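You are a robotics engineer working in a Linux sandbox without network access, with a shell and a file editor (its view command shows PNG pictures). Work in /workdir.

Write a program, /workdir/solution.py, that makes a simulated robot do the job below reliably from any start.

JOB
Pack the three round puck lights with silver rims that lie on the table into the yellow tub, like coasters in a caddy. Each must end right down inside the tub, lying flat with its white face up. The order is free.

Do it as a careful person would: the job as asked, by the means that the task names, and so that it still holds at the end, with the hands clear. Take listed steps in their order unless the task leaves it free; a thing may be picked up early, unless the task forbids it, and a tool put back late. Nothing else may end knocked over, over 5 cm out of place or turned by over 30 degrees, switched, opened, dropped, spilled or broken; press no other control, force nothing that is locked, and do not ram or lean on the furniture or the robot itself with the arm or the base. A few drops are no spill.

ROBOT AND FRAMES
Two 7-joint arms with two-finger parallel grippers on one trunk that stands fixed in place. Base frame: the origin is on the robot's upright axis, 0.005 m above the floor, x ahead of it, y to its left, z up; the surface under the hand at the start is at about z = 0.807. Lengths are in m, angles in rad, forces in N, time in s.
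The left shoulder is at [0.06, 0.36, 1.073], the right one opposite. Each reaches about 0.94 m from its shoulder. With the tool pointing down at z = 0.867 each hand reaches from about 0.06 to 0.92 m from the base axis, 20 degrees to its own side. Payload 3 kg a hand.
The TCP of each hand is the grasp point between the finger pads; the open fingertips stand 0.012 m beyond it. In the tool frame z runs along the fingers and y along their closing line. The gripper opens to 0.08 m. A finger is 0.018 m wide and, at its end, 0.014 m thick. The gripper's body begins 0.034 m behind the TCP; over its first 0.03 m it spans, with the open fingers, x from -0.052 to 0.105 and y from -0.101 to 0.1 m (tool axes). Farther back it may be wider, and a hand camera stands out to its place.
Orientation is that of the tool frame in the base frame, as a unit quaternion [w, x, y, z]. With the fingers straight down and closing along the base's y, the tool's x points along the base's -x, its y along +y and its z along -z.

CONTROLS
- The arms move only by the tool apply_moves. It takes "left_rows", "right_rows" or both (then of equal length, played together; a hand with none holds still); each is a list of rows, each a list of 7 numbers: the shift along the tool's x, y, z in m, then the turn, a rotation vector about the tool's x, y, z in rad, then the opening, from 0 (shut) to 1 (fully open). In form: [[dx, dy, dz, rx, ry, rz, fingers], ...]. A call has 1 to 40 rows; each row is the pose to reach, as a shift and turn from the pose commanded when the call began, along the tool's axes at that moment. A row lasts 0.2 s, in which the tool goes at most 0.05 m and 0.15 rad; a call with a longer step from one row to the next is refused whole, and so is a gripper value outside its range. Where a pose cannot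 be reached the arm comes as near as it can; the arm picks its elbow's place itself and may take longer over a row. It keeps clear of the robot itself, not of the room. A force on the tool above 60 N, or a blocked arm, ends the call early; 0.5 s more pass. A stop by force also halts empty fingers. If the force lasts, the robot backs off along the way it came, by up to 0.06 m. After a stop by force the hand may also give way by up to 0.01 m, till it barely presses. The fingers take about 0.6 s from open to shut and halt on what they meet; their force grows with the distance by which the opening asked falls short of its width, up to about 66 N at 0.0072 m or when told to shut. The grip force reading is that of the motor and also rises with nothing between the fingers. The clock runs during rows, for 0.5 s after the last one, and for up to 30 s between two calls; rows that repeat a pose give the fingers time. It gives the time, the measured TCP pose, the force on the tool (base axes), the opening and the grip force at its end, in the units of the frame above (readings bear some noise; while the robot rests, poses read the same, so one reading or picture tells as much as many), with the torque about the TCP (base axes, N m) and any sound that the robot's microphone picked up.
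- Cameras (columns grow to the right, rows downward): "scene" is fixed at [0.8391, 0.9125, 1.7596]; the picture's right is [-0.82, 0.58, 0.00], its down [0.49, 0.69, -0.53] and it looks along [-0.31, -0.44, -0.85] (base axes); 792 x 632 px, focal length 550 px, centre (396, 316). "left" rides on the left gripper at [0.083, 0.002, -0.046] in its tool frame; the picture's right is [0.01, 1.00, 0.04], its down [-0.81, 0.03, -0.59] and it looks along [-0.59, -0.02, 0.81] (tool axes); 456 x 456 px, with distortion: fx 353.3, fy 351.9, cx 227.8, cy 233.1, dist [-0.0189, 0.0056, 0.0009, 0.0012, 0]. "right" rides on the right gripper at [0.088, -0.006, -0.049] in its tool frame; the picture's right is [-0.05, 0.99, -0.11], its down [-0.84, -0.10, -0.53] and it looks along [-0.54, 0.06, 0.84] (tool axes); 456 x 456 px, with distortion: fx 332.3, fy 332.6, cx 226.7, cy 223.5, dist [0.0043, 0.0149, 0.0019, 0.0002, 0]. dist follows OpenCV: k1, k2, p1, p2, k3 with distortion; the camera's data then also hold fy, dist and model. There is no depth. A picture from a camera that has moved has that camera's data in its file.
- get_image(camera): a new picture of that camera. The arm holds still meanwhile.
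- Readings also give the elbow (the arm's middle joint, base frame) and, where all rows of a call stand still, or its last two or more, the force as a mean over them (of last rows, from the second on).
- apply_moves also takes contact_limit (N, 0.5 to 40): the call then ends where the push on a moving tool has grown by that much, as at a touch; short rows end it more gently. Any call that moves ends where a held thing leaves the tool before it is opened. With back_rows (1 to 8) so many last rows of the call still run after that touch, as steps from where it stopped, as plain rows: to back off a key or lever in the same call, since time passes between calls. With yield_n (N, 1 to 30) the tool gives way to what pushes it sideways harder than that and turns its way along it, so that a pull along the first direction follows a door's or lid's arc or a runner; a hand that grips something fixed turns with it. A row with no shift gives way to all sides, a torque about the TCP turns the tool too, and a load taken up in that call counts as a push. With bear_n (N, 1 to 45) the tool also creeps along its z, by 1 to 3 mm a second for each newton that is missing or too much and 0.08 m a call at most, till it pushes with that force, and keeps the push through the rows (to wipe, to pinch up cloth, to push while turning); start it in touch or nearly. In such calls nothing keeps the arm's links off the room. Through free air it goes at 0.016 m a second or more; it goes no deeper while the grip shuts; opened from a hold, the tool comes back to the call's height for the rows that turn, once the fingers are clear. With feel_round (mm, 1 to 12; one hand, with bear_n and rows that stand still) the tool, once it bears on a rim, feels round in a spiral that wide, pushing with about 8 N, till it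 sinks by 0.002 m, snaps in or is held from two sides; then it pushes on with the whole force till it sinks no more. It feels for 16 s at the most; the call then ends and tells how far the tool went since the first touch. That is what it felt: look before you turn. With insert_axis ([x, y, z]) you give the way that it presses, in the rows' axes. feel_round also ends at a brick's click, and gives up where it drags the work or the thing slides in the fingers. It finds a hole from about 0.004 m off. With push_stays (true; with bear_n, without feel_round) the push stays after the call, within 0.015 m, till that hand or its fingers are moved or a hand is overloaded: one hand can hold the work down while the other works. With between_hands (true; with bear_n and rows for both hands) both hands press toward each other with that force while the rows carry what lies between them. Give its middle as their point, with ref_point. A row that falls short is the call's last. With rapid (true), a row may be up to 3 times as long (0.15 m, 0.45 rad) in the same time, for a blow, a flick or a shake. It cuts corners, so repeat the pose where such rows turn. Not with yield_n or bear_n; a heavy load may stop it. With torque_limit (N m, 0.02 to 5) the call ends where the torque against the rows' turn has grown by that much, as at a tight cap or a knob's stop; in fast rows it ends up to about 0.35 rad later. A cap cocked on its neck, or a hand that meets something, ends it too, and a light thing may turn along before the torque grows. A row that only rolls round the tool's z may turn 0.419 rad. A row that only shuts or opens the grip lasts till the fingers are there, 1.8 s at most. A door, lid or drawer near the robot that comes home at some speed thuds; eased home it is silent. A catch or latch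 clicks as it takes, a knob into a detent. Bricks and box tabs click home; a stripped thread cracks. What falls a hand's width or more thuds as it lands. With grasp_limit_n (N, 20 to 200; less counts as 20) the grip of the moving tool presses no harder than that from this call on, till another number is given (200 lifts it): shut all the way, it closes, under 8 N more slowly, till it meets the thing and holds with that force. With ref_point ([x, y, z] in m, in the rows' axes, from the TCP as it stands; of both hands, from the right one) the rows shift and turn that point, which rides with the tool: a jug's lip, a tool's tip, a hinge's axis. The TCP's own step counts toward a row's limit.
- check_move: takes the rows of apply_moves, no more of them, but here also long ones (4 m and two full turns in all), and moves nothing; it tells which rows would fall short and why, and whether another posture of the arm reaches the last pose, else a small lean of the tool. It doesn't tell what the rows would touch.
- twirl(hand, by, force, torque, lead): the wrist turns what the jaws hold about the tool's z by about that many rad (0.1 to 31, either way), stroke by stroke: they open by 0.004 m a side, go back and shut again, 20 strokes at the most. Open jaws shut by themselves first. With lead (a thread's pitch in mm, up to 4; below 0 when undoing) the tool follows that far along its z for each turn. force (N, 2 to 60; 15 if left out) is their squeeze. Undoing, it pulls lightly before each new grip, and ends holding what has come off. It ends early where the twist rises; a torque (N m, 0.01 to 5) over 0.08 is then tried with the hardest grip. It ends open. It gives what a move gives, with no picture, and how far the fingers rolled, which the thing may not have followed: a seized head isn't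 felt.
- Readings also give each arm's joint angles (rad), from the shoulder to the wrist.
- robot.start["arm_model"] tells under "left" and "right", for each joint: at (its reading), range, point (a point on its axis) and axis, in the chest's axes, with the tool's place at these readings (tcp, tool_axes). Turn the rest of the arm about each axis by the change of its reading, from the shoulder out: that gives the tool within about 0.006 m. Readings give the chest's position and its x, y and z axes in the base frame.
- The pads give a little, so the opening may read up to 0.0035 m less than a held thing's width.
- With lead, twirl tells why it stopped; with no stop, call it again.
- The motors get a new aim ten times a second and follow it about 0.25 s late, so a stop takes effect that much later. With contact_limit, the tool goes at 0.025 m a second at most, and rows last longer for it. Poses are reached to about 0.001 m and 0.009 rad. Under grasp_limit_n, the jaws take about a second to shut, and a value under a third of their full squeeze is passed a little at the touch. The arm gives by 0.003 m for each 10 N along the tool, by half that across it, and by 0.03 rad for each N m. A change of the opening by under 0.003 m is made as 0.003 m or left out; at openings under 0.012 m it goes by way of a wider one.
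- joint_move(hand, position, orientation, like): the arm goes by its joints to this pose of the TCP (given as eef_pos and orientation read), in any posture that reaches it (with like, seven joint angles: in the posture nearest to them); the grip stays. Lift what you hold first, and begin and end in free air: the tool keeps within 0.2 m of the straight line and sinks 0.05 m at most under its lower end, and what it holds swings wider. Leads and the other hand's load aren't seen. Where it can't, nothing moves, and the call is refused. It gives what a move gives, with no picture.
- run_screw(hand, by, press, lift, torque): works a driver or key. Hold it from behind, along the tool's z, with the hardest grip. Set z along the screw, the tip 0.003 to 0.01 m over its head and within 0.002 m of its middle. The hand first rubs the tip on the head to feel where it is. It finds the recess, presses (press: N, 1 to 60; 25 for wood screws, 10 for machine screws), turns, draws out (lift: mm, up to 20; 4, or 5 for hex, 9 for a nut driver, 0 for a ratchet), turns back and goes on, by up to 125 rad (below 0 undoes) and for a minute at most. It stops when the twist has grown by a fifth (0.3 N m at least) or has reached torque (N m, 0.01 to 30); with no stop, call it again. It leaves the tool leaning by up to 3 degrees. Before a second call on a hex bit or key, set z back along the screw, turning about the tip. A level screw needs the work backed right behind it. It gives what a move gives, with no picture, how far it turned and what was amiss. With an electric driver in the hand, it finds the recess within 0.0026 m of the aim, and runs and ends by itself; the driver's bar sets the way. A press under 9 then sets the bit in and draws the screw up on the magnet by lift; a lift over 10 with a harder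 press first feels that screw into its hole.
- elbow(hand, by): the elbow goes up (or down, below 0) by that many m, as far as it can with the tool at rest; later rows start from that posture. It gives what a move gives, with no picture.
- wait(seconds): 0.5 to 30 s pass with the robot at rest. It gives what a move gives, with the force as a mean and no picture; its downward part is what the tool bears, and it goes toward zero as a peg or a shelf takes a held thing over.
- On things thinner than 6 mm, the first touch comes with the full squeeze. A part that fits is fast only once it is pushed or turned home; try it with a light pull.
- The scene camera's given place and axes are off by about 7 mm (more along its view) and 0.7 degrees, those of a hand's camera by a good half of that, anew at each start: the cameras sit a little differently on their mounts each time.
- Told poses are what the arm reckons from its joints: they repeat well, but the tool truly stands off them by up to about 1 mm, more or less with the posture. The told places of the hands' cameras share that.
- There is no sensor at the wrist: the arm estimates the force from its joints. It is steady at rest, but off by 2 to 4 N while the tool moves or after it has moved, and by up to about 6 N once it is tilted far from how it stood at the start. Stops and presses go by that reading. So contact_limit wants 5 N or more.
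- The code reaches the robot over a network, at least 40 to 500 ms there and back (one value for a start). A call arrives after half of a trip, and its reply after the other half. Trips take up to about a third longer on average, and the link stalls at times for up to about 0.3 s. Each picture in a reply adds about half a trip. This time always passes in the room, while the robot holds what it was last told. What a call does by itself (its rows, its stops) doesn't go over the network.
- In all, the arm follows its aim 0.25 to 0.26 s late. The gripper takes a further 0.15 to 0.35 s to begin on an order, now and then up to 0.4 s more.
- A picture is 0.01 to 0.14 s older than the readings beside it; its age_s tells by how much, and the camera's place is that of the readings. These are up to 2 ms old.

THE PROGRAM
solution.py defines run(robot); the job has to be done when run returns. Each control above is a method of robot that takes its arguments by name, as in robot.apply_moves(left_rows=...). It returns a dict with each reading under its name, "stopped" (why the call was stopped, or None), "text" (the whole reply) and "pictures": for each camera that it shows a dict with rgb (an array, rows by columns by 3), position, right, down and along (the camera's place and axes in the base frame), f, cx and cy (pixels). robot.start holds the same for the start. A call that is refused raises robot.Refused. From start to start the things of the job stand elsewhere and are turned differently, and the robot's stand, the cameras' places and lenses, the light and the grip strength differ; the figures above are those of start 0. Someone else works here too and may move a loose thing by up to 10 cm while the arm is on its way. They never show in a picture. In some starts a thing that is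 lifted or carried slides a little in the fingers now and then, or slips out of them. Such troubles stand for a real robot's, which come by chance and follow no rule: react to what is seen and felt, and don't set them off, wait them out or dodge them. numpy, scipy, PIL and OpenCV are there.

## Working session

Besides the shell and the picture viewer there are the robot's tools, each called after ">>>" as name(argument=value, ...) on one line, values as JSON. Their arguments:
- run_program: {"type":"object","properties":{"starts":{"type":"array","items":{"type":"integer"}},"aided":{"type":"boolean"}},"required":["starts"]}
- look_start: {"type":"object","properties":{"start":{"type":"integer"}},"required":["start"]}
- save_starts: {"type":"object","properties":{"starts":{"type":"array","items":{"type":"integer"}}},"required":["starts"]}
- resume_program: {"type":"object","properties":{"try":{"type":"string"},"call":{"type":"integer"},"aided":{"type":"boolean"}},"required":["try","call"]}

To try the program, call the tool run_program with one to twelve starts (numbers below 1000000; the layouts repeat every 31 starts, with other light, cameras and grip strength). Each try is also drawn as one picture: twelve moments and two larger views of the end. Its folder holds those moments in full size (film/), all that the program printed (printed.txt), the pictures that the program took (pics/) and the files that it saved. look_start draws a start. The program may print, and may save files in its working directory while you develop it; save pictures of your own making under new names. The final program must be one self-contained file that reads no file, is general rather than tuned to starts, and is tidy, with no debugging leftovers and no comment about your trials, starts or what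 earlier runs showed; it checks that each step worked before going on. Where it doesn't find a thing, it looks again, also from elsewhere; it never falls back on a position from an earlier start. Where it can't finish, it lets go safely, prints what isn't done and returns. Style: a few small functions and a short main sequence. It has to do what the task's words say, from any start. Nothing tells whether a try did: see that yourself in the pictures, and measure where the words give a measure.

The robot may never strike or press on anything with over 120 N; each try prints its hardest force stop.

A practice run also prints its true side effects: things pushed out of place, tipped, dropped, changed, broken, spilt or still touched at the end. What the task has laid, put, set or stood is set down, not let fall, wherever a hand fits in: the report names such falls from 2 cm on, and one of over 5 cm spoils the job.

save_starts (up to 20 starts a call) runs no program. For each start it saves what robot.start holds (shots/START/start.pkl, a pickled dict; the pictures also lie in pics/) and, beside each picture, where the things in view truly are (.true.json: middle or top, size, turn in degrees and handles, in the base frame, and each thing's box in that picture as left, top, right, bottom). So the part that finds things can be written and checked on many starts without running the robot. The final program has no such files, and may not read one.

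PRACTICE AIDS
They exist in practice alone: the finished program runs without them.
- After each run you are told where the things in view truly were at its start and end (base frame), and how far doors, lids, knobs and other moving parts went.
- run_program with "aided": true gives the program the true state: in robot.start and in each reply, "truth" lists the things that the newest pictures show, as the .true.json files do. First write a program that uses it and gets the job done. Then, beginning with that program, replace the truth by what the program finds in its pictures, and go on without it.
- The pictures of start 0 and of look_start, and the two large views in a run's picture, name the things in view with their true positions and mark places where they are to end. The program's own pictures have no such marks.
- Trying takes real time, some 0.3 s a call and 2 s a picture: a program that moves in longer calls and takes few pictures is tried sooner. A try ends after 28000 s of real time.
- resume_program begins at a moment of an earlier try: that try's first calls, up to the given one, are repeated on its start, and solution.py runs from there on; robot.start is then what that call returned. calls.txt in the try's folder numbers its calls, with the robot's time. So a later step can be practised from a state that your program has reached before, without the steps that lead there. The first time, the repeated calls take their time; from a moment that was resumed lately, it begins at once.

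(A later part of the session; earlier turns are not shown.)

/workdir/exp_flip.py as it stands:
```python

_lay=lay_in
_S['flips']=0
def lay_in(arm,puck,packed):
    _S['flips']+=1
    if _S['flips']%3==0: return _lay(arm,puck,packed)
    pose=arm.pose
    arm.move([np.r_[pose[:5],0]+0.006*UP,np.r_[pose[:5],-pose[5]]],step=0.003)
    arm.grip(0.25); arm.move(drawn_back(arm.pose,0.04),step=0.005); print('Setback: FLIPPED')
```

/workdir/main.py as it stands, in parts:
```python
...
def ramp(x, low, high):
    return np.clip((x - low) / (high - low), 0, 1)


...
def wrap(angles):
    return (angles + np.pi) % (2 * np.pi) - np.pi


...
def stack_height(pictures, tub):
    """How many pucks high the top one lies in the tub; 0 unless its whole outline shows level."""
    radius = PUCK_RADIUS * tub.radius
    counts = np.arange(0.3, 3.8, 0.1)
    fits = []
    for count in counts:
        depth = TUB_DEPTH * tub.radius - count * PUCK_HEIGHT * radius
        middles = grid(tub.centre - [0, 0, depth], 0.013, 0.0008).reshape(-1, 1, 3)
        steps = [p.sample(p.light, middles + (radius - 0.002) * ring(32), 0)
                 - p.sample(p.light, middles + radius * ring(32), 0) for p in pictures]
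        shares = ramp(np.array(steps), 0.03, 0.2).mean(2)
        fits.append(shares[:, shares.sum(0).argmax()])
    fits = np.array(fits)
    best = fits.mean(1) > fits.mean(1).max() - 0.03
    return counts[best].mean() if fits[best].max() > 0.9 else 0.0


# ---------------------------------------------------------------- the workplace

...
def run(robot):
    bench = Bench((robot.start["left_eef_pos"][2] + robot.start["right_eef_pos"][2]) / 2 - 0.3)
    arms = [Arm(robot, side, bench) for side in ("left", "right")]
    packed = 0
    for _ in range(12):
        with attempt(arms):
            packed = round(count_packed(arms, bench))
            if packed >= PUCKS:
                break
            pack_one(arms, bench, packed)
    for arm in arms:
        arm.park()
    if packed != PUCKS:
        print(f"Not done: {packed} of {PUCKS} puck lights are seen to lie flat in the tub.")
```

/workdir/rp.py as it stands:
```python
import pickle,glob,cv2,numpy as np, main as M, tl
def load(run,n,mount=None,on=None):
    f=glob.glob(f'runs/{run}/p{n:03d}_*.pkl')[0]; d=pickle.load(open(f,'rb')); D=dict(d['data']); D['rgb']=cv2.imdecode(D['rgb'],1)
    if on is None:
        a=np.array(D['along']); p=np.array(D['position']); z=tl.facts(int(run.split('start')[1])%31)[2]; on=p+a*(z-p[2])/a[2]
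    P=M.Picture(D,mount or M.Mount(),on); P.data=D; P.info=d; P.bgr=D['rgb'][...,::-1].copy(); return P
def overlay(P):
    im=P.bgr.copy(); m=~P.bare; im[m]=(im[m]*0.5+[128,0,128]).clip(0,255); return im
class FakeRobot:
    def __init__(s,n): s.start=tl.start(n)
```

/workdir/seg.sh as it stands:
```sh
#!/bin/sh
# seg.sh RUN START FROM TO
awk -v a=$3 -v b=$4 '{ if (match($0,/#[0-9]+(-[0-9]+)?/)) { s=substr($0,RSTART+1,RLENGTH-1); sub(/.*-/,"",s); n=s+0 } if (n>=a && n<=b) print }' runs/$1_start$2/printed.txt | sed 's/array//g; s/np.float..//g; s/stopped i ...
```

```bash
cd /workdir && python3 - <<'E'
import pickle,numpy as np
R=pickle.load(open('v/counts.pkl','rb'))
print(' ; '.join('%s %d c%.1f m%.2f b%.2f y%.2f'%r for r in R if r[3]<0.9 and r[5]<0.4))
A=np.array([r[2:] for r in R]); print(np.sort(A[A[:,1]>.8,1])[:10].round(2),(A[:,1]>.8).sum())
E
```

```text
015_start1 207 c2.0 m0.35 b0.35 y-0.00 ; 015_start1 251 c2.0 m0.34 b0.34 y-0.07 ; 015_start1 355 c2.0 m0.38 b0.38 y-0.13 ; 015_start10 153 c2.0 m0.33 b0.33 y-0.05 ; 015_start12 65 c2.0 m0.37 b0.37 y0.06 ; 015_start12 109 c3.3 m0.38 b0.38 y0.01 ; 015_start12 153 c2.8 m0.39 b0.39 y-0.06 ; 015_start23 65 c2.0 m0.34 b0.34 y-0.09 ; 015_start23 109 c2.0 m0.35 b0.35 y-0.12 ; 015_start23 263 c2.0 m0.39 b0.39 y-0.19 ; 015_start26 152 c2.0 m0.33 b0.33 y0.08 ; 015_start26 225 c2.0 m0.33 b0.33 y0.01 ; 015_start26 298 c2.1 m0.33 b0.33 y-0.07 ; 015_start3 94 c2.0 m0.34 b0.34 y-0.04 ; 015_start3 138 c2.7 m0.35 b0.35 y-0.09 ; 015_start3 182 c2.0 m0.36 b0.36 y-0.16 ; 015_start7 65 c2.9 m0.35 b0.35 y-0.01 ; 015_start7 109 c2.0 m0.34 b0.34 y-0.01 ; 015_start7 153 c2.5 m0.34 b0.34 y-0.11 ; 015_start8 75 c2.0 m0.34 b0.34 y0.01 ; 015_start8 119 c3.4 m0.37 b0.37 y-0.04 ; 015_start8 163 c3.6 m0.34 b0.34 y-0.11 ; 016_start14 30 c1.3 m0.60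 b0.82 y0.38 ; 016_start14 59 c1.3 m0.60 b0.76 y0.37
[0.97 1.   1.   1.   1.   1.   1.   1.   1.   1.  ] 95
```

```bash
cd /workdir && python3 - <<'E'
s=open('main.py').read()
a=s.index("        shares = ramp(np.array(steps)"); b=s.index("# ---------------------------------------------------------------- the workplace")
s=s[:a]+'''        fits.append(ramp(np.array(steps), 0.03, 0.2).mean((0, 2)).max())
    return counts[np.array(fits) > max(fits) - 0.03].mean() if max(fits) > 0.85 else 0.0


'''+s[b:]
open('main.py','w').write(s)
E
sed -i 's/if _S\[.flips.\]%3==0/if _S["flips"]%2==0/' exp_flip.py; sed -i "s/print('Setback: FLIPPED')/raise Setback('FLIPPED')/" exp_flip.py
sed 's/for _ in range(12):/for _ in range(9):/' main.py | cat - debug_tail.py exp_flip.py > solution.py; python3 -c "import solution"
```

```text
(no output)
```

>>> run_program(starts=[16,19], aided=true)

```text
start 16: the program ran to its end; ended at 899 s after 659 calls; force stops 0; side effects: none; picture: runs/026_start16/film.png
truly, at the start (base frame, m): puck light middle [0.476, -0.024, 0.935], turned 55.0 degrees; spare pot top [0.444, 0.331, 0.933], turned -127.0 degrees; puck light middle [0.664, 0.45, 0.935], turned -171.0 degrees; puck light middle [0.584, 0.701, 0.935], turned -2.0 degrees; yellow tub middle [0.444, 0.331, 0.966], turned -127.0 degrees; bar pull middle [0.479, 0.166, 0.947], turned -132.0 degrees; cabinet knob middle [0.49, 0.48, 0.943], turned -136.0 degrees; cabinet knob middle [0.515, 0.402, 0.943], turned -106.0 degrees; bar pull middle [0.616, 0.123, 0.934], turned -104.0 degrees; foam packing block middle [0.577, -0.04, 0.95]; cabinet knob middle [0.582, 0.436, 0.943], turned -89.0 degrees; cabinet knob middle [0.514, 0.581, 0.943], turned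 -73.0 degrees; cabinet knob middle [0.592, 0.521, 0.943], turned -102.0 degrees; label printer power button middle [0.769, -0.051, 1.016], slid to -0.0 (shut 0.0, open 0.002); puck lights drawer middle [0.828, 0.227, 1.208], slid to 0.0273 (shut 0.0, open 0.151); blue parts cabinet ninth drawer middle [0.856, 0.226, 1.042], slid to 0.0 (shut 0.0, open 0.151)
truly, at the end (base frame, m): spare pot top [0.442, 0.355, 0.933], turned -122.0 degrees; puck light middle [0.437, 0.356, 0.953], turned -164.0 degrees; puck light middle [0.444, 0.348, 0.967], turned -78.0 degrees; yellow tub middle [0.442, 0.355, 0.965], turned -122.0 degrees; cabinet knob middle [0.49, 0.48, 0.943], turned -136.0 degrees; cabinet knob middle [0.515, 0.402, 0.943], turned -106.0 degrees; cabinet knob middle [0.514, 0.581, 0.943], turned -73.0 degrees; cabinet knob middle [0.582, 0.436, 0.943], turned -89.0 degrees; cabinet knob middle [0.592, 0.521, 0.943], turned -102.0 degrees; bar pull middle [0.479, 0.166, 0.947], turned -132.0 degrees
truly, parts that move: label printer power button slides from 0 (shut) to 2 (open) mm: -0 at the start, -0 to -0 on the way, -0 at the end; puck lights drawer slides from 0 (shut) to 151 (open) mm: 27.3 at the start, 27.3 to 27.3 on the way, 27.3 at the end; blue parts cabinet ninth drawer slides from 0 (shut) to 151 (open) mm: 0 at the start, 0 to 0 on the way, 0 at the end; corner blocks drawer slides from 0 (shut) to 151 (open) mm: -0 at the start, -0 to -0 on the way, -0 at the end; long pulls drawer slides from 0 (shut) to 151 (open) mm: 0 at the start, 0 to 0 on the way, 0 at the end; driver bits drawer slides from 0 (shut) to 151 (open) mm: 0 at the start, 0 to 0 on the way, 0 at the end; blue parts cabinet twelfth drawer slides from 0 (shut) to 151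 (open) mm: 0 at the start, 0 to 0 on the way, 0 at the end; black sticks drawer slides from 0 (shut) to 151 (open) mm: -0 at the start, -0 to -0 on the way, -0 at the end

start 19: the program ran to its end; ended at 911 s after 593 calls; force stops 0; side effects: none; picture: runs/026_start19/film.png
truly, at the start (base frame, m): puck light middle [0.349, 0.016, 0.956], turned 101.0 degrees; spare pot top [0.41, 0.409, 0.954], turned 14.0 degrees; puck light middle [0.279, 0.66, 0.956], turned -111.0 degrees; puck light middle [0.492, 0.863, 0.956], turned -114.0 degrees; foam packing block middle [0.553, -0.013, 0.971]; label printer power button middle [0.75, -0.015, 1.039], slid to -0.0 (shut 0.0, open 0.002); bar pull middle [0.55, 0.212, 0.969], turned -102.0 degrees; bar pull middle [0.439, 0.225, 0.969], turned -98.0 degrees; yellow tub middle [0.41, 0.409, 0.987], turned 14.0 degrees; puck lights drawer middle [0.797, 0.273, 1.236], slid to 0.0291 (shut 0.0, open 0.155); cabinet knob middle [0.448, 0.641, 0.964], turned -33.0 degrees; label printer middle [0.843, 0.024, 1.019], turned -89.0 degrees; switches drawer middle [0.826, 0.273, 1.151], slid to 0.0 (shut 0.0, open 0.155); cabinet knob middle [0.525, 0.548, 0.964], turned -81.0 degrees; cabinet knob middle [0.566, 0.532, 0.964], turned -71.0 degrees; blue parts cabinet ninth drawer middle [0.826, 0.273, 1.066], slid to 0.0 (shut 0.0, open 0.155)
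truly, at the end (base frame, m): puck light middle [0.407, 0.39, 0.974], turned 171.0 degrees; spare pot top [0.408, 0.384, 0.954], turned 1.0 degrees; puck light middle [0.409, 0.383, 0.988], turned -130.0 degrees; puck light middle [0.409, 0.379, 0.961], turned 161.0 degrees; yellow tub middle [0.408, 0.384, 0.987], turned 1.0 degrees; cabinet knob middle [0.448, 0.641, 0.964], turned -33.0 degrees; cabinet knob middle [0.525, 0.548, 0.964], turned -81.0 degrees; cabinet knob middle [0.566, 0.532, 0.964], turned -71.0 degrees; bar pull middle [0.439, 0.225, 0.969], turned -98.0 degrees; cabinet knob middle [0.492, 0.705, 0.964], turned -47.0 degrees; cabinet knob middle [0.548, 0.65, 0.964], turned -95.0 degrees
truly, parts that move: label printer power button slides from 0 (shut) to 2 (open) mm: -0 at the start, -0 to -0 on the way, -0 at the end; puck lights drawer slides from 0 (shut) to 155 (open) mm: 29.1 at the start, 29.1 to 29.1 on the way, 29.1 at the end; switches drawer slides from 0 (shut) to 155 (open) mm: 0 at the start, 0 to 0 on the way, 0 at the end; blue parts cabinet ninth drawer slides from 0 (shut) to 155 (open) mm: 0 at the start, 0 to 0 on the way, 0 at the end; long pulls drawer slides from 0 (shut) to 155 (open) mm: 0 at the start, 0 to 0 on the way, 0 at the end; driver bits drawer slides from 0 (shut) to 155 (open) mm: 0 at the start, 0 to 0 on the way, 0 at the end; blue parts cabinet twelfth drawer slides from 0 (shut) to 155 (open) mm: 28 at the start, 28 to 28 on the way, 28 at the end; black sticks drawer slides from 0 (shut) to 155 (open) mm: 0 at the start, 0 to 0 on the way, 0 at the end
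```

```bash
cd /workdir && python3 story.py 026
```

```text
== 026_start16 
 #30 n=0.0 ll st=inf free(162,0.4) pick(0.66,0.45,y-1,l10) passed ll st=0.7 !pick#104 <no puck is seen near [0.38 0.58 0.94]> !count_packed#130 <the left hand finds no clear pose> 
 #160 n=0.0 ll st=0.5 pick(0.37,0.52,y116,l26) face(1.00 rolled 3 err[-1,3]) <FLIPPED> face(1.00 rolled 10 err[-25,49]) !pinch#219 <the fingers missed the standing puck> face(0.80 rolled 10 err[-26,56]) !pinch#228 <the fingers missed the standing puck> 
 #239 n=0.0 ll st=inf free(56,0.4) pick(0.48,-0.02,y-22,l0) passed ll st=0.1 pick(0.42,0.06,y-139,l26) face(0.99 rolled 102 err[-53,79]) LAID tub[0,0] 
 #349 n=1.1 ll st=0.1 pick(0.58,0.70,y133,l26) face(1.00 rolled 0 err[-3,2]) <FLIPPED> face(0.78 rolled 0 err[-33,34]) !pinch#411 <the fingers missed the standing puck> !find_face#426 <no puck stands on edge> 
 #435 n=1.1 ll st=2.0 pick(0.36,0.53,y130,l26) face(1.00 rolled 8 err[0,0]) LAID tub[-2,24] 
 #506 n=2.1 ll st=1.6 pick(0.57,0.72,y135,l26) face(1.00 rolled 2 err[0,0]) <FLIPPED> !find_face#577 <no puck stands on edge> 
 #586 n=2.1 ll st=3.1 pick(0.58,0.71,y-76,l26) face(1.00 rolled 3 err[0,0]) LAID tub[-2,24] 
 #658 n=3.1 cpu 29
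== 026_start19 
 #30 n=0.0 ll st=0.4 !pick#58 <no puck is seen near [0.49 0.86 0.96]> 
 #78 n=0.0 ll st=inf free(111,0.5) pick(0.52,0.94,y81,l0) passed ll st=0.1 pick(0.36,0.76,y-46,l26) face(1.00 rolled 5 err[1,0]) <FLIPPED> face(0.96 rolled 15 err[18,-21]) !pinch#179 <the fingers missed the standing puck> face(0.87 rolled 15 err[-17,20]) !pinch#192 <the fingers missed the standing puck> 
 #203 n=0.0 ll st=0.5 pick(0.37,0.75,y-48,l26) face(1.00 rolled 2 err[1,-1]) LAID tub[0,-1] 
 #280 n=1.1 ll st=1.2 pick(0.28,0.66,y-66,l26) face(1.00 rolled 0 err[0,-1]) <FLIPPED> face(0.99 rolled 12 err[11,-26]) !pinch#339 <the fingers missed the standing puck> face(0.90 rolled 12 err[-18,19]) !pinch#352 <the fingers missed the standing puck> 
 #363 n=1.1 ll st=0.2 pick(0.35,0.02,y39,l26) face(1.00 rolled 8 err[0,0]) LAID tub[-2,-25] 
 #432 n=2.0 ll st=0.9 pick(0.29,0.65,y-57,l26) face(1.00 rolled 4 err[0,-1]) <FLIPPED> face(0.89 rolled 12 err[-21,18]) !pinch#495 <the fingers missed the standing puck> face(1.00 rolled 12 err[19,-18]) !pinch#508 <the fingers missed the standing puck> 
 #519 n=2.0 ll st=2.2 pick(0.28,0.66,y-66,l26) face(1.00 rolled 3 err[0,0]) LAID tub[-2,-25] 
 #592 n=2.9 cpu 25
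```

```bash
cd /workdir; W=200 ./seg.sh 026 19 413 423 | grep -v find_face; echo; W=200 ./seg.sh 026 16 487 497| grep -v find_face; echo; W=230 ./seg.sh 026 16 101 107 's/F \[[^]]*\]//' | head -12; echo;  W=170 ./seg.sh 026 16 318 330 | grep -v '^ #'
```

```text
 #413 t=616.2 l [0.3539, 0.0087, 1.1153] F [-0.1, -0.4, -2.2] op 0.014 
 #415 t=619.6 l [0.409, 0.3775, 1.1148] F [1.2, 1.8, -1.5] op 0.014 
 > spot #416-416 ('tub', ([0.4087, 0.3824, 1.0259]), 0.0535, 0.45) | P[0.407,0.391,1.088]/63 P[0.286,0.65,0.956]/180 P[0.409,0.379,0.961] T[0.408,0.384,0.987]
 #417 t=623.2 l [0.4079, 0.3772, 1.0527] F [-0.8, 0.6, -2.0] op 0.014 
 #418 t=626.8 l [0.4081, 0.377, 1.0299] F [0.6, -0.1, 0.5] op 0.014 row 14 force on the tool changed by as much as was asked; the commanded pose now l
 #419 t=628.1 l [0.4081, 0.3826, 1.0309] F [2.1, 0.1, -2.1] op 0.014 
 #420 t=629.5 l [0.408, 0.3825, 1.0308] F [1.3, 0.7, -2.2] op 0.02 
 #421 t=632.0 l [0.4093, 0.3645, 1.0663] F [0.6, 2.1, -1.8] op 0.02 
 > lay_in #412-422 (None, 'table 0.9490') | P[0.407,0.39,0.974] P[0.286,0.65,0.956]/180 P[0.409,0.379,0.961] T[0.408,0.384,0.987]
 #423 t=634.3 l [0.4093, 0.3644, 1.0662] F [0.6, 2.0, -1.9] op 0.0796 

 #487 t=641.7 l [0.3633, 0.5391, 1.0927] F [-0.9, 2.4, -2.5] op 0.0135 
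 #489 t=644.1 l [0.4431, 0.3572, 1.0926] F [-1.8, 1.7, -5.5] op 0.0135 
 > spot #490-490 ('tub', ([0.4422, 0.3528, 1.0022]), 0.0524, 0.69) | P[0.44,0.359,0.94] P[0.443,0.344,1.067]/63 P[0.569,0.716,0.935]/180 T[0.441,0.353,0.966]
 #491 t=647.6 l [0.4409, 0.3585, 1.0297] F [-2.8, 0.6, -3.3] op 0.0135 
 #492 t=651.2 l [0.4413, 0.3584, 1.0065] F [-1.2, 1.8, -1.7] op 0.0135 row 15 force on the tool changed by as much as was asked; the commanded pose now l
 #493 t=652.5 l [0.4416, 0.3531, 1.0076] F [-1.1, 2.2, -5.2] op 0.0135 
 #494 t=653.9 l [0.4416, 0.3529, 1.0075] F [-1.1, 2.2, -4.9] op 0.0197 
 #495 t=656.4 l [0.4424, 0.371, 1.0428] F [-2.6, 1.1, -2.3] op 0.0197 
 > lay_in #486-496 (None, 'table 0.9284') | P[0.44,0.361,0.94] P[0.437,0.356,0.953] P[0.569,0.716,0.935]/180 T[0.442,0.355,0.966]
 #497 t=658.5 l [0.4424, 0.371, 1.0427] F [-2.6, 1.1, -2.2] op 0.0799 

 #101 t=117.5 l [0.3789, 0.5816, 1.0418] op 0.0799 q [-1.47, -0.496, 0.956, 2.443, 0.003, 1.243, 2.075] 
 > spot #102-102 ('puck', ([0.3782, 0.5811, 0.9406]), 0.0364, 1.0) | P[0.476,-0.024,0.935] P[0.38,0.58,0.935] P[0.584,0.701,0.935] T[0.444,0.331,0.966]
 #103 t=120.9 l [0.3799, 0.5813, 0.979] op 0.0799 q [-1.649, -0.49, 1.176, 2.529, 0.079, 1.066, 2.072] 
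 ! spot #104-104 no puck is seen near [0.38 0.58 0.94] | P[0.476,-0.024,0.935] P[0.369,0.516,0.935] P[0.584,0.701,0.935] T[0.444,0.331,0.966]
 ! pick #99-104 no puck is seen near [0.38 0.58 0.94] | P[0.476,-0.024,0.935] P[0.369,0.516,0.935] P[0.584,0.701,0.935] T[0.444,0.331,0.966]
 ! stand_up #99-104 no puck is seen near [0.38 0.58 0.94] | P[0.476,-0.024,0.935] P[0.369,0.516,0.935] P[0.584,0.701,0.935] T[0.444,0.331,0.966]
Setback: no puck is seen near [0.38 0.58 0.94]
 #105 t=122.5 l [0.3796, 0.5812, 1.0433] op 0.0799 q [-1.679, -0.719, 1.124, 2.443, 0.234, 1.262, 1.864] 
 check: left hand would fall short: row 12, 13, 14, 15, 16, 17, 18 ( ... 5, 16, 17, 18 (row 12: joint 2, 7 at its end (1 is at the shoulder); short by 0.009 m and 2.409 rad; another posture of the arm reaches the last pose)
 check: left hand would fall short: row 12, 13, 14, 15, 16, 17, 18 ( ... 5, 16, 17, 18 (row 12: joint 2, 7 at its end (1 is at the shoulder); short by 0.008 m and 2.339 rad; another posture of the arm reaches the last pose)
 check: left hand would fall short: row 12, 13, 14, 15, 16, 17, 18 ( ... 5, 16, 17, 18 (row 12: joint 2, 7 at its end (1 is at the shoulder); short by 0.008 m and 2.321 rad; another posture of the arm reaches the last pose)
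 check: left hand would fall short: row 11, 12, 13, 14, 15, 16, 17, ... 15, 16, 17, 18 (row 11: joint 2, 7 at its end (1 is at the shoulder); short by 0.01 m and 2.566 rad; another posture of the arm reaches the last pose)

 > find_face #317-322 ((([0.4229, 0.0548, 0.9645]), radius=(0.036191768223761446), score=(0.98504245)), (-2.4406576772412096)), 'table 0.9283') | P[0.476,-0.024,0.935] P[
 > pinch #322-327 (None, 'table 0.9283') | P[0.476,-0.024,0.935] P[0.37,0.507,0.964]/115 P[0.584,0.701,0.935] T[0.444,0.331,0.966]
```

```bash
cd /workdir && python3 - <<'E'
import re,numpy as np
from rp import *
for s in (16,19):
    t=open(f'runs/026_start{s}/printed.txt').read()
    for m in re.finditer(r'  > find_face #\d+-(\d+) \(\(Disc\(centre=array\((\[.*?\])\), radius=np.float64\((.*?)\), score=np.float32\((.*?)\)\), np.float64\((.*?)\)',t):
        n=int(m[1]); c=np.array(eval(m[2])); P=load(f'026_start{s}',n,on=c); v=P.told_place-c
        ok='real' if re.search(r'> pinch #%d-'%n,t) else 'FALSE'
        print(s,n,ok,'score %.2f'%float(m[4]),'from vertical %.0f'%np.degrees(np.arccos(v[2]/np.linalg.norm(v))),'az off %.0f'%np.degrees(M.wrap(np.arctan2(v[1],v[0])-float(m[5]))),'dist %.2f'%np.linalg.norm(v))
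E
```

```text
16 202 real score 1.00 from vertical 56 az off -0 dist 0.24
16 215 FALSE score 1.00 from vertical 49 az off 1 dist 0.21
16 224 FALSE score 0.80 from vertical 55 az off -2 dist 0.23
16 322 real score 0.99 from vertical 56 az off -2 dist 0.28
16 394 real score 1.00 from vertical 66 az off 0 dist 0.24
16 407 FALSE score 0.78 from vertical 49 az off -0 dist 0.21
16 481 real score 1.00 from vertical 56 az off -2 dist 0.24
16 554 real score 1.00 from vertical 36 az off -1 dist 0.24
16 632 real score 1.00 from vertical 56 az off 9 dist 0.24
19 162 real score 1.00 from vertical 56 az off -12 dist 0.24
19 175 FALSE score 0.96 from vertical 50 az off 0 dist 0.21
19 188 FALSE score 0.87 from vertical 47 az off -6 dist 0.20
19 253 real score 1.00 from vertical 56 az off 11 dist 0.24
19 322 real score 1.00 from vertical 56 az off 0 dist 0.24
19 335 FALSE score 0.99 from vertical 50 az off -1 dist 0.21
19 348 FALSE score 0.90 from vertical 48 az off 2 dist 0.20
19 407 real score 1.00 from vertical 56 az off 13 dist 0.24
19 478 real score 1.00 from vertical 56 az off 9 dist 0.24
19 491 FALSE score 0.89 from vertical 50 az off -4 dist 0.21
19 504 FALSE score 1.00 from vertical 47 az off 1 dist 0.20
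19 566 real score 1.00 from vertical 56 az off 22 dist 0.24
```

```bash
cd /workdir && wc -l main.py && cat main.py | sed -n 1,520p
```

```text
906 main.py
"""Pack the three puck lights, white face up, into the yellow tub.

The scene camera gives rough places, the hand cameras exact ones. Fingers that hold a puck
across its rim do not fit into the tub. So each puck is stood on its edge, pinched by its
faces, lowered onto the tub's floor or the stack, and laid over there.
A hand's pose is [x, y, z, yaw, lean, roll]; lean points the fingers ahead, roll to the left.
"""
from contextlib import contextmanager, suppress
from copy import copy
from dataclasses import dataclass, replace
from functools import cached_property, partial
from itertools import product

import cv2
import numpy as np
from numpy.linalg import norm
from scipy import ndimage
from scipy.optimize import least_squares
from scipy.spatial.transform import Rotation

PUCKS = 3
ROUNDS = 30
PUCK_HEIGHT = 0.37      # in puck radii
FACE_RADIUS = 0.82      # in puck radii
PUCK_RADIUS = 0.7       # in tub radii
TUB_HEIGHT = 1.42       # in tub radii
TUB_DEPTH = 1.33        # in tub radii
CLUTTER_HEIGHT = 0.042  # loose things on the table are no taller
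TRAVEL_HEIGHT = 0.115   # over the table
EASY_REACH = 0.23       # an upright hand works this far off the middle of its reach
TIP_GAP = 0.003         # between fingertips and table in a grip across the rim
PINCH = 0.008           # how far below a standing puck's top the TCP pinches it
STAND_LEAN = np.radians(26)
LAY_ROLL = np.radians(27)
UP = np.array([0, 0, 1.0, 0, 0, 0])
REST_POSTURE = [0, -0.9, 0, 2.5, 0, 1.6, 0]
FINGERS_DOWN = Rotation.from_euler("Y", np.pi)
TURNS = np.radians(np.arange(-100, 101, 10))     # yaws, from the line shoulder to target
SWEEP = np.radians(np.arange(0, 91, 15))         # a puck's way from flat to upright
FACINGS = np.radians(np.arange(-65, 65.1, 0.5))  # ways in which the cabinets may lie

# Wanted views: turn, lean, angle between the line of sight and the fingers, distance.
WIDE_VIEW = (0, 0, 30, 0.45)
FAR_VIEWS = [(-25, 0, 28, 0.36), (25, 0, 28, 0.36)]
NEAR_VIEWS = [(0, 20, 28, 0.30), (-40, 0, 36, 0.22), (40, 0, 20, 0.20), (0, -10, 25, 0.20)]
TUB_VIEWS = [(-70, -10, 26, 0.15), (0, -10, 20, 0.15), (70, -10, 26, 0.15)]

# The hand as balls (x, y, z, radius) in the tool frame.
FINGERS = [(0, s * y, z, r) for s in (-1, 1)
           for y, z, r in ((0.047, 0.005, 0.011), (0.051, -0.009, 0.012), (0.057, -0.024, 0.014))]
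HAND = ([(0, y, -0.057, 0.026) for y in np.linspace(-0.08, 0.08, 9)]
        + [(0, y, -0.1, 0.036) for y in np.linspace(-0.07, 0.07, 5)]
        + [(0, 0, z, 0.052) for z in (-0.14, -0.2, -0.26)]
        + [(-0.032, 0, -0.055, 0.024), (0.092, 0, -0.062, 0.022), (0.06, 0, -0.09, 0.015)])


class Setback(Exception):
    """A step did not work out."""


def ramp(x, low, high):
    return np.clip((x - low) / (high - low), 0, 1)


def unit(vectors):
    return vectors / norm(vectors, axis=-1, keepdims=True)


def ring(count):
    turn = np.arange(count) * 2 * np.pi / count
    return np.c_[np.cos(turn), np.sin(turn), np.zeros(count)]


def grid(centre, half, cell):
    """Level grid of points around centre."""
    x, y = (np.arange(-h, h, cell) for h in np.broadcast_to(half, 2))
    return np.stack(np.broadcast_arrays(x[:, None], y, 0.0), -1) + centre


def wrap(angles):
    return (angles + np.pi) % (2 * np.pi) - np.pi


def risk(gap, wanted, least, weight):
    """Cost of a gap: none while it is as wide as wanted, endless below the least."""
    return np.where(gap > least, weight * ramp(gap, wanted, least), np.inf)


def attitude(poses):
    return Rotation.from_euler("ZYX", poses[..., 3:] * [1, -1, 1]) * FINGERS_DOWN


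def make_poses(places, yaw=0.0, lean=0.0, roll=0.0):
    return np.stack(np.broadcast_arrays(*np.moveaxis(places, -1, 0), yaw, lean, roll), -1)


def shifted(poses, ahead, left, up):
    cos, sin = np.cos(poses[..., 3]), np.sin(poses[..., 3])
    return poses + make_poses(np.stack([cos * ahead - sin * left, sin * ahead + cos * left, up + 0 * cos], -1))


def drawn_back(poses, distance):
    """The poses moved back along the fingers."""
    return poses - make_poses(attitude(poses).apply([0, 0, distance]))


# ---------------------------------------------------------------- seeing

class Mount:
    """How far a camera sits off its told place and axes, and how well that is known."""

    def __init__(self):
        self.error = np.zeros(6)
        self.trust = np.diag(1 / np.repeat([0.003, 0.006], 3))


class Picture:
    """An undistorted picture. on_table is a point near which it shows the table's colour."""

    def __init__(self, data, mount, on_table):
        self.mount, self.on_table = mount, np.array(on_table)
        self.told_place = np.array(data["position"], float)
        self.told_axes = Rotation.from_matrix(np.c_[data["right"], data["down"], data["along"]])
        self.lens = np.array([[data["f"], 0, data["cx"]], [0, data.get("fy", data["f"]), data["cy"]], [0, 0, 1]])
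        rgb = np.asarray(data["rgb"], np.float32)
        maps = cv2.initUndistortRectifyMap(self.lens, np.array(data.get("dist", [0] * 5), float), None,
                                           self.lens, rgb.shape[1::-1], cv2.CV_32FC1)
        rgb = cv2.remap(rgb, *maps, cv2.INTER_LINEAR, borderMode=cv2.BORDER_REPLICATE)
        r, g, b = cv2.split(np.log(cv2.GaussianBlur(rgb, (0, 0), 1.0) + 8))
        self.red, self.yellow, self.light = r - g, g - b, (r + g + b) / 3

    def camera(self, error=None):
        error = self.mount.error if error is None else error
        return (self.told_place + self.told_axes.apply(error[:3]),
                (self.told_axes * Rotation.from_rotvec(error[3:])).as_matrix())

    def in_frame(self, origin, axes):
        """The same picture with its camera told in another frame."""
        other = copy(self)
        other.told_place, other.told_axes = axes.inv().apply(self.told_place - origin), axes.inv() * self.told_axes
        return other

    def project(self, points, error=None):
        place, axes = self.camera(error)
        seen = (points - place) @ axes @ self.lens.T
        return seen[..., :2] / np.maximum(seen[..., 2:], 1e-6)

    def sample(self, layer, points, outside=np.nan):
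        u, v = np.moveaxis(self.project(points), -1, 0)
        return ndimage.map_coordinates(layer, [v, u], np.float32, order=1, cval=outside)

    @cached_property
    def tint(self):
        """Redness and yellowness beyond the table's, which takes out the colour cast."""
        spots = grid(self.on_table, 0.8, 0.005).reshape(-1, 3)
        weights = (norm(spots - self.on_table, axis=1) ** 2 + 0.01) ** -3
        red, yellow = (self.sample(layer, spots, 0) for layer in (self.red, self.yellow))
        counts, reds, yellows = np.histogram2d(red, yellow, 40, [[0.1, 0.5], [0.2, 0.7]], weights=weights)
        i, j = ndimage.maximum_position(ndimage.gaussian_filter(counts, 2.5, mode="constant"))
        return self.red - float(reds[i:i + 2].mean()), self.yellow - float(yellows[j:j + 2].mean())

    @cached_property
    def bare(self):
        """Where bare table shows. Shiny sides mirror it, so edges beside a thing count to the thing."""
        red, yellow = (cv2.GaussianBlur(layer, (0, 0), 1.0) for layer in self.tint)
        warm, hue = red + yellow, 1.4 * red - 0.8 * yellow
        odd = ndimage.binary_opening(np.hypot(warm / np.where(warm > 0, 0.26, 0.2), hue / 0.13) > 1, iterations=3)
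        edges = np.hypot(*np.gradient(cv2.GaussianBlur(cv2.medianBlur(self.light, 5), (0, 0), 1.0))) > 0.045
        things = odd | edges & ndimage.binary_dilation(odd, iterations=18)
        return ~(things | ndimage.binary_closing(things, iterations=4))

    def line_votes(self):
        """For each of FACINGS, how much long straight edge runs level and square to it."""
        grey = np.clip((self.light - 2) * 70, 0, 255).astype(np.uint8)
        ends = cv2.createLineSegmentDetector().detect(grey)[0].reshape(-1, 2, 2)
        rays = np.insert(ends, 2, 1, axis=2) @ np.linalg.inv(self.lens).T @ self.camera()[1].T
        x, y, _ = np.cross(rays[:, 0], rays[:, 1]).T
        lengths = np.maximum(norm(ends[:, 0] - ends[:, 1], axis=1) - 30, 0)
        return np.exp(-(np.sin(FACINGS[:, None] - np.arctan2(y, x)) / 0.04) ** 2) @ lengths


@dataclass
class Kind:
    """How a round thing shows: its mask in a picture, its radii and how much of its outline counts."""
    name: str
    mask: callable
    radii: tuple
    far_side_only: bool
    least_score: float
    noise: float


PUCK = Kind("puck", lambda p: ramp(-sum(p.tint), 0.08, 0.3), (0.027, 0.042), False, 0.6, 0.0003)
FACE = Kind("white face", lambda p: 2 * p.light, (0.022, 0.034), False, 0.75, 0.0003)
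TUB = Kind("tub", lambda p: ramp(p.tint[1], 0.12, 0.5), (0.034, 0.066), True, 0.35, 0.0007)
ROUGH_TUB = Kind("tub", lambda p: ramp(p.yellow, 0.65, 1.0), (0.036, 0.062), True, 0.2, 0.01)


@dataclass
class Disc:
    """A level circle: a puck's top or the tub's rim."""
    centre: np.ndarray
    radius: float
    score: float = 1.0


def find_discs(picture, kind, around, half, cell=0.002):
    """Circles of this kind on the level plane through around, the most complete first."""
    spots = grid(around, half, cell)
    flat = picture.sample(kind.mask(picture), spots)
    gx, gy = (np.nan_to_num(ndimage.gaussian_filter(flat, 1.0, order, truncate=2.5)) for order in ((1, 0), (0, 1)))
    size = np.hypot(gx, gy) + 1e-6
    strength = np.minimum(size / 0.25, 1)
    if kind.far_side_only:
        away = unit(spots[..., :2] - picture.told_place[:2])
        strength *= (gx * away[..., 0] + gy * away[..., 1]) / size < 0.5
    ways = ring(32)[:, :2].astype(np.float32)
    edges = [strength * ramp(-(gx * x + gy * y) / size, 0.88, 0.97) for x, y in ways]
    radii = np.arange(*kind.radii, cell / 2)
    scores = np.array([sum(np.roll(edge, -np.rint(way * r / cell).astype(int), (0, 1))
                           for edge, way in zip(edges, ways)) for r in radii]) / len(ways)
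    best = scores.max(0)
    peaks = np.argwhere((best > 0.2) & (best == ndimage.maximum_filter(best, int(0.08 / cell))))
    discs = [Disc(spots[i, j], radii[scores[:, i, j].argmax()], best[i, j]) for i, j in peaks]
    return sorted(discs, key=lambda disc: -disc.score)


def trace(picture, kind, disc):
    """The disc fitted closely to its outline in the picture."""
    ways = ring(96)
    if kind.far_side_only:
        ways = ways[ways[:, :2] @ unit(disc.centre[:2] - picture.told_place[:2]) > -0.4]
    radii = disc.radius + np.linspace(-0.005, 0.005, 51)
    spokes = disc.centre + ways[:, None] * radii[:, None]
    drop = np.nan_to_num(-ndimage.gaussian_filter1d(picture.sample(kind.mask(picture), spokes), 3, order=1))
    outline = spokes[np.arange(len(ways)), drop.argmax(1), :2][drop.max(1) >= 0.4 * drop.max()]
    fit = least_squares(lambda c: norm(outline - c[:2], axis=1) - c[2], [*disc.centre[:2], disc.radius],
                        loss="cauchy", f_scale=0.0007)
    return Disc(np.r_[fit.x[:2], disc.centre[2]], fit.x[2], disc.score)


def spot(picture, kind, around, within=0.16):
    """The disc of this kind nearest to a place, taken to lie at that height."""
    discs = [d for d in find_discs(picture, kind, around, within + 0.06)
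             if d.score > kind.least_score and norm(d.centre - around) < within]
    if not discs:
        raise Setback(f"no {kind.name} is seen near {np.round(around, 2)}")
    return trace(picture, kind, min(discs, key=lambda d: norm(d.centre - around) - 0.3 * d.score))


def spot_face(picture, puck, facing):
    """The puck as it stands on edge near its place, and the yaw near facing in which its white face looks."""
    kind = replace(FACE, radii=FACE_RADIUS * puck.radius + np.array([-0.002, 0.002]))
    found = []
    for turn, depth in product(np.linspace(-0.75, 0.75, 7), np.linspace(-0.12, 0.12, 17)):
        axes = Rotation.from_euler("ZY", [facing + turn, np.pi / 2])
        plane = puck.centre + axes.apply([0, 0, depth + PUCK_HEIGHT * puck.radius / 2])
        for face in find_discs(picture.in_frame(plane, axes), kind, np.zeros(3), (0.046, 0.16)):
            if face.score > kind.least_score and abs(face.centre[0]) < 0.01:
                found.append((face.score - np.hypot(depth, face.centre[1]) - 0.2 * abs(turn), turn, plane, axes, face))
    if not found:
        raise Setback("no standing puck is seen")
    _, turn, plane, axes, face = max(found, key=lambda entry: entry[0])
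    eye = picture.camera()[0]
    ray = plane + axes.apply(trace(picture.in_frame(plane, axes), kind, face).centre) - eye
    middle = eye + ray * (plane[2] - eye[2]) / ray[2] - axes.apply([0, 0, PUCK_HEIGHT * puck.radius / 2])
    return Disc(middle, puck.radius, face.score), facing + turn


def triangulate(pictures, discs, kind):
    """One disc from its sightings by one hand camera; also refines that camera's mount."""
    mount, guess = pictures[0].mount, discs[-1].centre
    pixels = [p.project(d.centre) for p, d in zip(pictures, discs)]
    weights = [norm(guess - p.told_place) / p.lens[0, 0] / kind.noise for p in pictures]

    def misses(x):
        rays = [(p.project(x[:3], x[3:]) - pixel) * w for p, pixel, w in zip(pictures, pixels, weights)]
        return np.concatenate([*rays, mount.trust @ (x[3:] - mount.error), (x[:3] - guess) / 0.1])

    fit = least_squares(misses, np.r_[guess, mount.error], x_scale=0.001)
    if fit.cost > 25:
        raise Setback(f"the views of the {kind.name} disagree")
    spread = np.linalg.inv(fit.jac.T @ fit.jac)[3:, 3:]
    mount.error, mount.trust = fit.x[3:], np.linalg.cholesky(np.linalg.inv(spread)).T
    heights = [p.camera()[0][2] for p in pictures]
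    radii = [d.radius * (h - fit.x[2]) / (h - d.centre[2]) for h, d in zip(heights, discs)]
    return Disc(fit.x[:3], np.median(radii))


def stack_height(pictures, tub):
    """How many pucks high the top one lies in the tub; 0 unless its whole outline shows level."""
    radius = PUCK_RADIUS * tub.radius
    counts = np.arange(0.3, 3.8, 0.1)
    fits = []
    for count in counts:
        depth = TUB_DEPTH * tub.radius - count * PUCK_HEIGHT * radius
        middles = grid(tub.centre - [0, 0, depth], 0.013, 0.0008).reshape(-1, 1, 3)
        steps = [p.sample(p.light, middles + (radius - 0.002) * ring(32), 0)
                 - p.sample(p.light, middles + radius * ring(32), 0) for p in pictures]
        fits.append(ramp(np.array(steps), 0.03, 0.2).mean((0, 2)).max())
    return counts[np.array(fits) > max(fits) - 0.03].mean() if max(fits) > 0.85 else 0.0


# ---------------------------------------------------------------- the workplace

class Bench:
    """What is known of the workplace: the table's height, the tub and the cabinets' front."""

    def __init__(self, height):
        self.height = height
        self.tub = None
        self.ahead, self.front = np.array([1.0, 0, 0]), 2.0
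        self.mishaps = []

    def under(self, point):
        return np.r_[point[:2], self.height]

    @contextmanager
    def minding(self, puck):
        """Note the puck's place if what follows goes wrong."""
        self.mishaps.append(puck.centre)
        yield
        self.mishaps.pop()

    def trouble(self, places):
        """How often something went wrong with a puck near these places."""
        return sum(norm((places - mishap)[..., :2], axis=-1) < 0.06 for mishap in self.mishaps)

    def find_cabinets(self, pictures):
        """Their front runs with the drawers' and the table's edges, where the bare table ends."""
        facing = FACINGS[sum(picture.line_votes() for picture in pictures).argmax()]
        self.ahead = np.array([np.cos(facing), np.sin(facing), 0])
        spots = grid([0.7, 0, self.height], (0.6, 1.2), 0.005)
        seen = np.max([p.sample(p.bare.astype(np.float32), spots, -1) for p in pictures], 0)
        table = ndimage.binary_opening(seen > 0.5, iterations=5)
        covered = ndimage.binary_opening(abs(seen) < 0.5, iterations=8)
        onward = np.dstack(np.gradient(ndimage.gaussian_filter(covered.astype(float), 3))) + 1e-9
        border = covered & ndimage.binary_dilation(table, iterations=2) & (unit(onward) @ self.ahead[:2] > 0.9)
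        depths = spots[border] @ self.ahead
        if len(depths) > 20:
            close = abs(depths - depths[:, None]) < 0.05
            self.front = np.percentile(depths[close[close.sum(1).argmax()]], 35)

    def risk(self, centres, radii):
        """Cost of balls by their nearness to the tub and to the cabinets, whose drawers may be ajar."""
        cost = risk(self.front - centres @ self.ahead - radii, 0.075, 0.01, 8)
        if self.tub:
            off = centres - self.tub.centre
            beside = np.maximum(norm(off[..., :2], axis=-1) - self.tub.radius, 0)
            cost += risk(np.hypot(beside, np.maximum(off[..., 2], 0)) - radii, 0.02, 0.003, 3)
        return cost


class Clutter:
    """The low things around a puck: space counts as free where some picture shows table through it."""

    def __init__(self, bench, pictures, puck):
        self.top = bench.height + CLUTTER_HEIGHT
        self.views = []
        rim = puck.centre + ring(32) * (puck.radius + 0.004)
        body = np.r_[rim, rim - [0, 0, PUCK_HEIGHT * puck.radius]]
        for picture in pictures:
            bare = picture.bare.astype(np.uint8)
            cv2.fillConvexPoly(bare, cv2.convexHull(picture.project(body).round().astype(np.int32)), 1)
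            self.views.append((picture, ndimage.distance_transform_edt(np.pad(bare, 1))[1:-1, 1:-1]))

    def risk(self, centres, radii):
        """Cost of balls by how near their parts below the tallest things come to what is not free."""
        over = np.maximum(centres[..., 2] - self.top, 0)
        centres = centres - over[..., None] * UP[:3]
        gaps = [picture.sample(pixels, centres, 0) * norm(centres - picture.told_place, axis=-1) / picture.lens[0, 0]
                for picture, pixels in self.views]
        caps = np.sqrt(np.maximum(radii ** 2 - over ** 2, 0))
        return np.where(caps > 0, risk(np.max(gaps, 0) - caps, 0.01, -0.002, 2.5), 0)


# ---------------------------------------------------------------- moving

class Arm:
    def __init__(self, robot, side, bench):
        self.robot, self.side, self.bench = robot, side, bench
        self.reply, self.fingers, self.mount = robot.start, 1.0, Mount()
        self.hanging = 0.0
        model = robot.start["arm_model"][side]
        joints = np.array(model["point"])
        self.shoulder = joints[0] + robot.start["chest position"]
        self.span = norm(joints[3] - joints[0]) + norm(joints[4] - joints[3])
        tool = (joints[4] - model["tcp"]) @ np.transpose(model["tool_axes"])
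        self.wrist_aside, self.wrist_back = norm(tool[:2]), -tool[2]
        self.eye = self.axes.inv().apply(robot.start["pictures"][side]["position"] - self.pose[:3])
        self.home = np.r_[self.shoulder[:2] * [1, 1.3] + [0.24, 0], bench.height + 0.3, 0, 0, 0]

    @property
    def axes(self):
        return Rotation.from_quat(np.roll(self.reply[self.side + "_orientation"], -1))

    @property
    def pose(self):
        return np.r_[self.reply[self.side + "_eef_pos"], (self.axes * FINGERS_DOWN).as_euler("ZYX") * [1, -1, 1]]

    def heading(self, point):
        return np.arctan2(point[..., 1] - self.shoulder[1], point[..., 0] - self.shoulder[0])

    def effort(self, places):
        """How far places lie off the middle of the arm's reach."""
        return abs(norm((places - self.shoulder)[..., :2], axis=-1) - 0.55)

    def wrist(self, poses):
        along = attitude(poses).apply([0, 0, 1])
        inward = self.shoulder - poses[:, :3]
        inward = unit(inward - along * np.sum(inward * along, 1, keepdims=True))
        return poses[:, :3] - self.wrist_back * along + self.wrist_aside * inward

    def strain(self, poses):
        """Cost of poses by how nearly they stretch, fold or wind up the arm."""
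        distance = norm(self.wrist(poses) - self.shoulder, axis=1)
        slack = np.minimum(self.span - 0.005 - distance, distance - 0.215)
        return risk(slack, 0.03, 0, 2) + risk(np.pi - abs(poses[:, 3]), 0.3, 0.15, 1)

    def risk(self, poses, obstacles, balls=HAND + FINGERS):
        """Cost of poses by how near they bring hand and forearm to the obstacles."""
        balls = np.array(balls)
        hand = poses[:, None, :3] + np.einsum("pij,bj->pbi", attitude(poses).as_matrix(), balls[:, :3])
        wrist = self.wrist(poses)[:, None]
        forearm = wrist + unit(self.shoulder + [0, 0, 0.2] - wrist) * np.array([[0], [0.07], [0.14], [0.21]])
        return obstacles.risk(np.hstack([hand, forearm]), np.r_[balls[:, 3], [0.06] * 4]).max(1)

    def rows(self, poses):
        back = self.axes.inv()
        rows = np.c_[back.apply(poses[:, :3] - self.pose[:3]), (back * attitude(poses)).as_rotvec()]
        return {self.side + "_rows": [[*row, self.fingers] for row in rows.tolist()]}

    def reaches(self, poses):
        return "fall short" not in self.robot.check_move(**self.rows(poses))["text"]

    def follow(self, poses, step=0.035, **options):
        """Go through the poses; tells whether the robot stopped on the way."""
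        poses = np.vstack([self.pose, poses])
        steps = np.diff(poses, axis=0)
        time = np.r_[0, np.cumsum(np.maximum(norm(steps[:, :3], axis=1) / step, norm(steps[:, 3:], axis=1) / 0.13))]
        ticks = np.linspace(0, time[-1], int(time[-1]) + 2)[1:]
        poses = np.transpose([np.interp(ticks, time, column) for column in poses.T])
        for part in np.array_split(poses, len(poses) // 23 + 1):
            try:
                self.reply = self.robot.apply_moves(**self.rows(part), **options)
            except self.robot.Refused as refusal:
                raise Setback(refusal) from refusal
            if self.reply["stopped"]:
                return True
        return False

    def move(self, poses, **options):
        if self.follow(poses, **options):
            raise Setback(self.reply["stopped"])
        miss = self.pose - np.atleast_2d(poses)[-1]
        if norm(miss[:3]) > 0.008 or norm(np.sin(miss[3:])) > 0.05:
            raise Setback(f"the {self.side} hand fell short")

    def creep(self, poses):
        """Move slowly, and give up on meeting anything."""
        self.move(poses, step=0.01, contact_limit=10)

    def touch_down(self, pose, play=0.006):
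        """Lower the hand to a light touch, which has to come about at the pose."""
        touched = self.follow(pose + np.outer([play, -play - 0.003], UP), step=0.002, contact_limit=6)
        if not touched or self.pose[2] > pose[2] + play:
            raise Setback("the touch did not come at the expected height")

    def grip(self, fingers):
        self.fingers = fingers
        self.reply = self.robot.apply_moves(**self.rows(np.tile(self.pose, (2, 1))))

    def grasp(self, width):
        """Shut the fingers; tells whether a thing of that width is between them."""
        self.grip(0.0)
        return abs(self.reply[self.side + "_opening"] + 0.002 - width) < 0.003 + 0.1 * width

    def look(self, at):
        reply = self.robot.get_image(camera=self.side)
        return Picture(reply["pictures"][self.side], self.mount, self.bench.under(at))

    def route(self, goal):
        """A way to the goal that bows away from the cabinets as far as the turning hand needs."""
        share = np.linspace(0, 1, 17)[:, None]
        line = self.pose + (goal - self.pose) * np.c_[share, share, share, ramp(share, 0.15, 0.85).repeat(3, 1)]
        ways = []
        for bow in (0, 0.04, 0.08, 0.14):
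            out = (line[:, :3] - bow * np.sin(np.pi * share) * self.bench.ahead - self.shoulder)[:, :2]
            far = norm(out, axis=1, keepdims=True)
            way = np.c_[self.shoulder[:2] + out / far * np.maximum(far, min(0.32, far[0, 0], far[-1, 0])), line[:, 2:]]
            ways.append((self.risk(way, self.bench).clip(0, 20).sum() + 10 * bow, way[1:]))
        return min(ways, key=lambda way: way[0])[1]

    def above(self, pose):
        """The pose raised to travel height and drawn back from the cabinets."""
        raised = np.r_[pose[:2], max(pose[2], self.bench.height + TRAVEL_HEIGHT + self.hanging), pose[3:]]
        options = raised - np.outer(np.arange(0, 0.09, 0.01), make_poses(self.bench.ahead))
        return options[np.argmin(self.risk(options, self.bench) + self.strain(options).clip(0, 4))]

    def go_above_best(self, poses, costs, sequel=lambda pose: pose):
        """Travel to above the cheapest pose that is in reach along with its sequel; gives that pose."""
        for pose in poses[np.argsort(costs)[:min(25, np.isfinite(costs).sum())]]:
            way = self.route(self.above(pose))
            if self.reaches(np.vstack([way, pose, sequel(pose)])):
                self.move(way)
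                return pose
        raise Setback(f"the {self.side} hand finds no clear pose")

    def rise(self):
        goal = self.above(self.pose)
        if goal[2] > self.pose[2] + 0.005:
            self.move([self.pose + 0.35 * (goal - self.pose) * UP, goal], step=0.025)

    def let_go(self):
        if self.fingers < 1:
            self.grip(1.0)
        with suppress(Setback):
            self.rise()

    def park(self):
```

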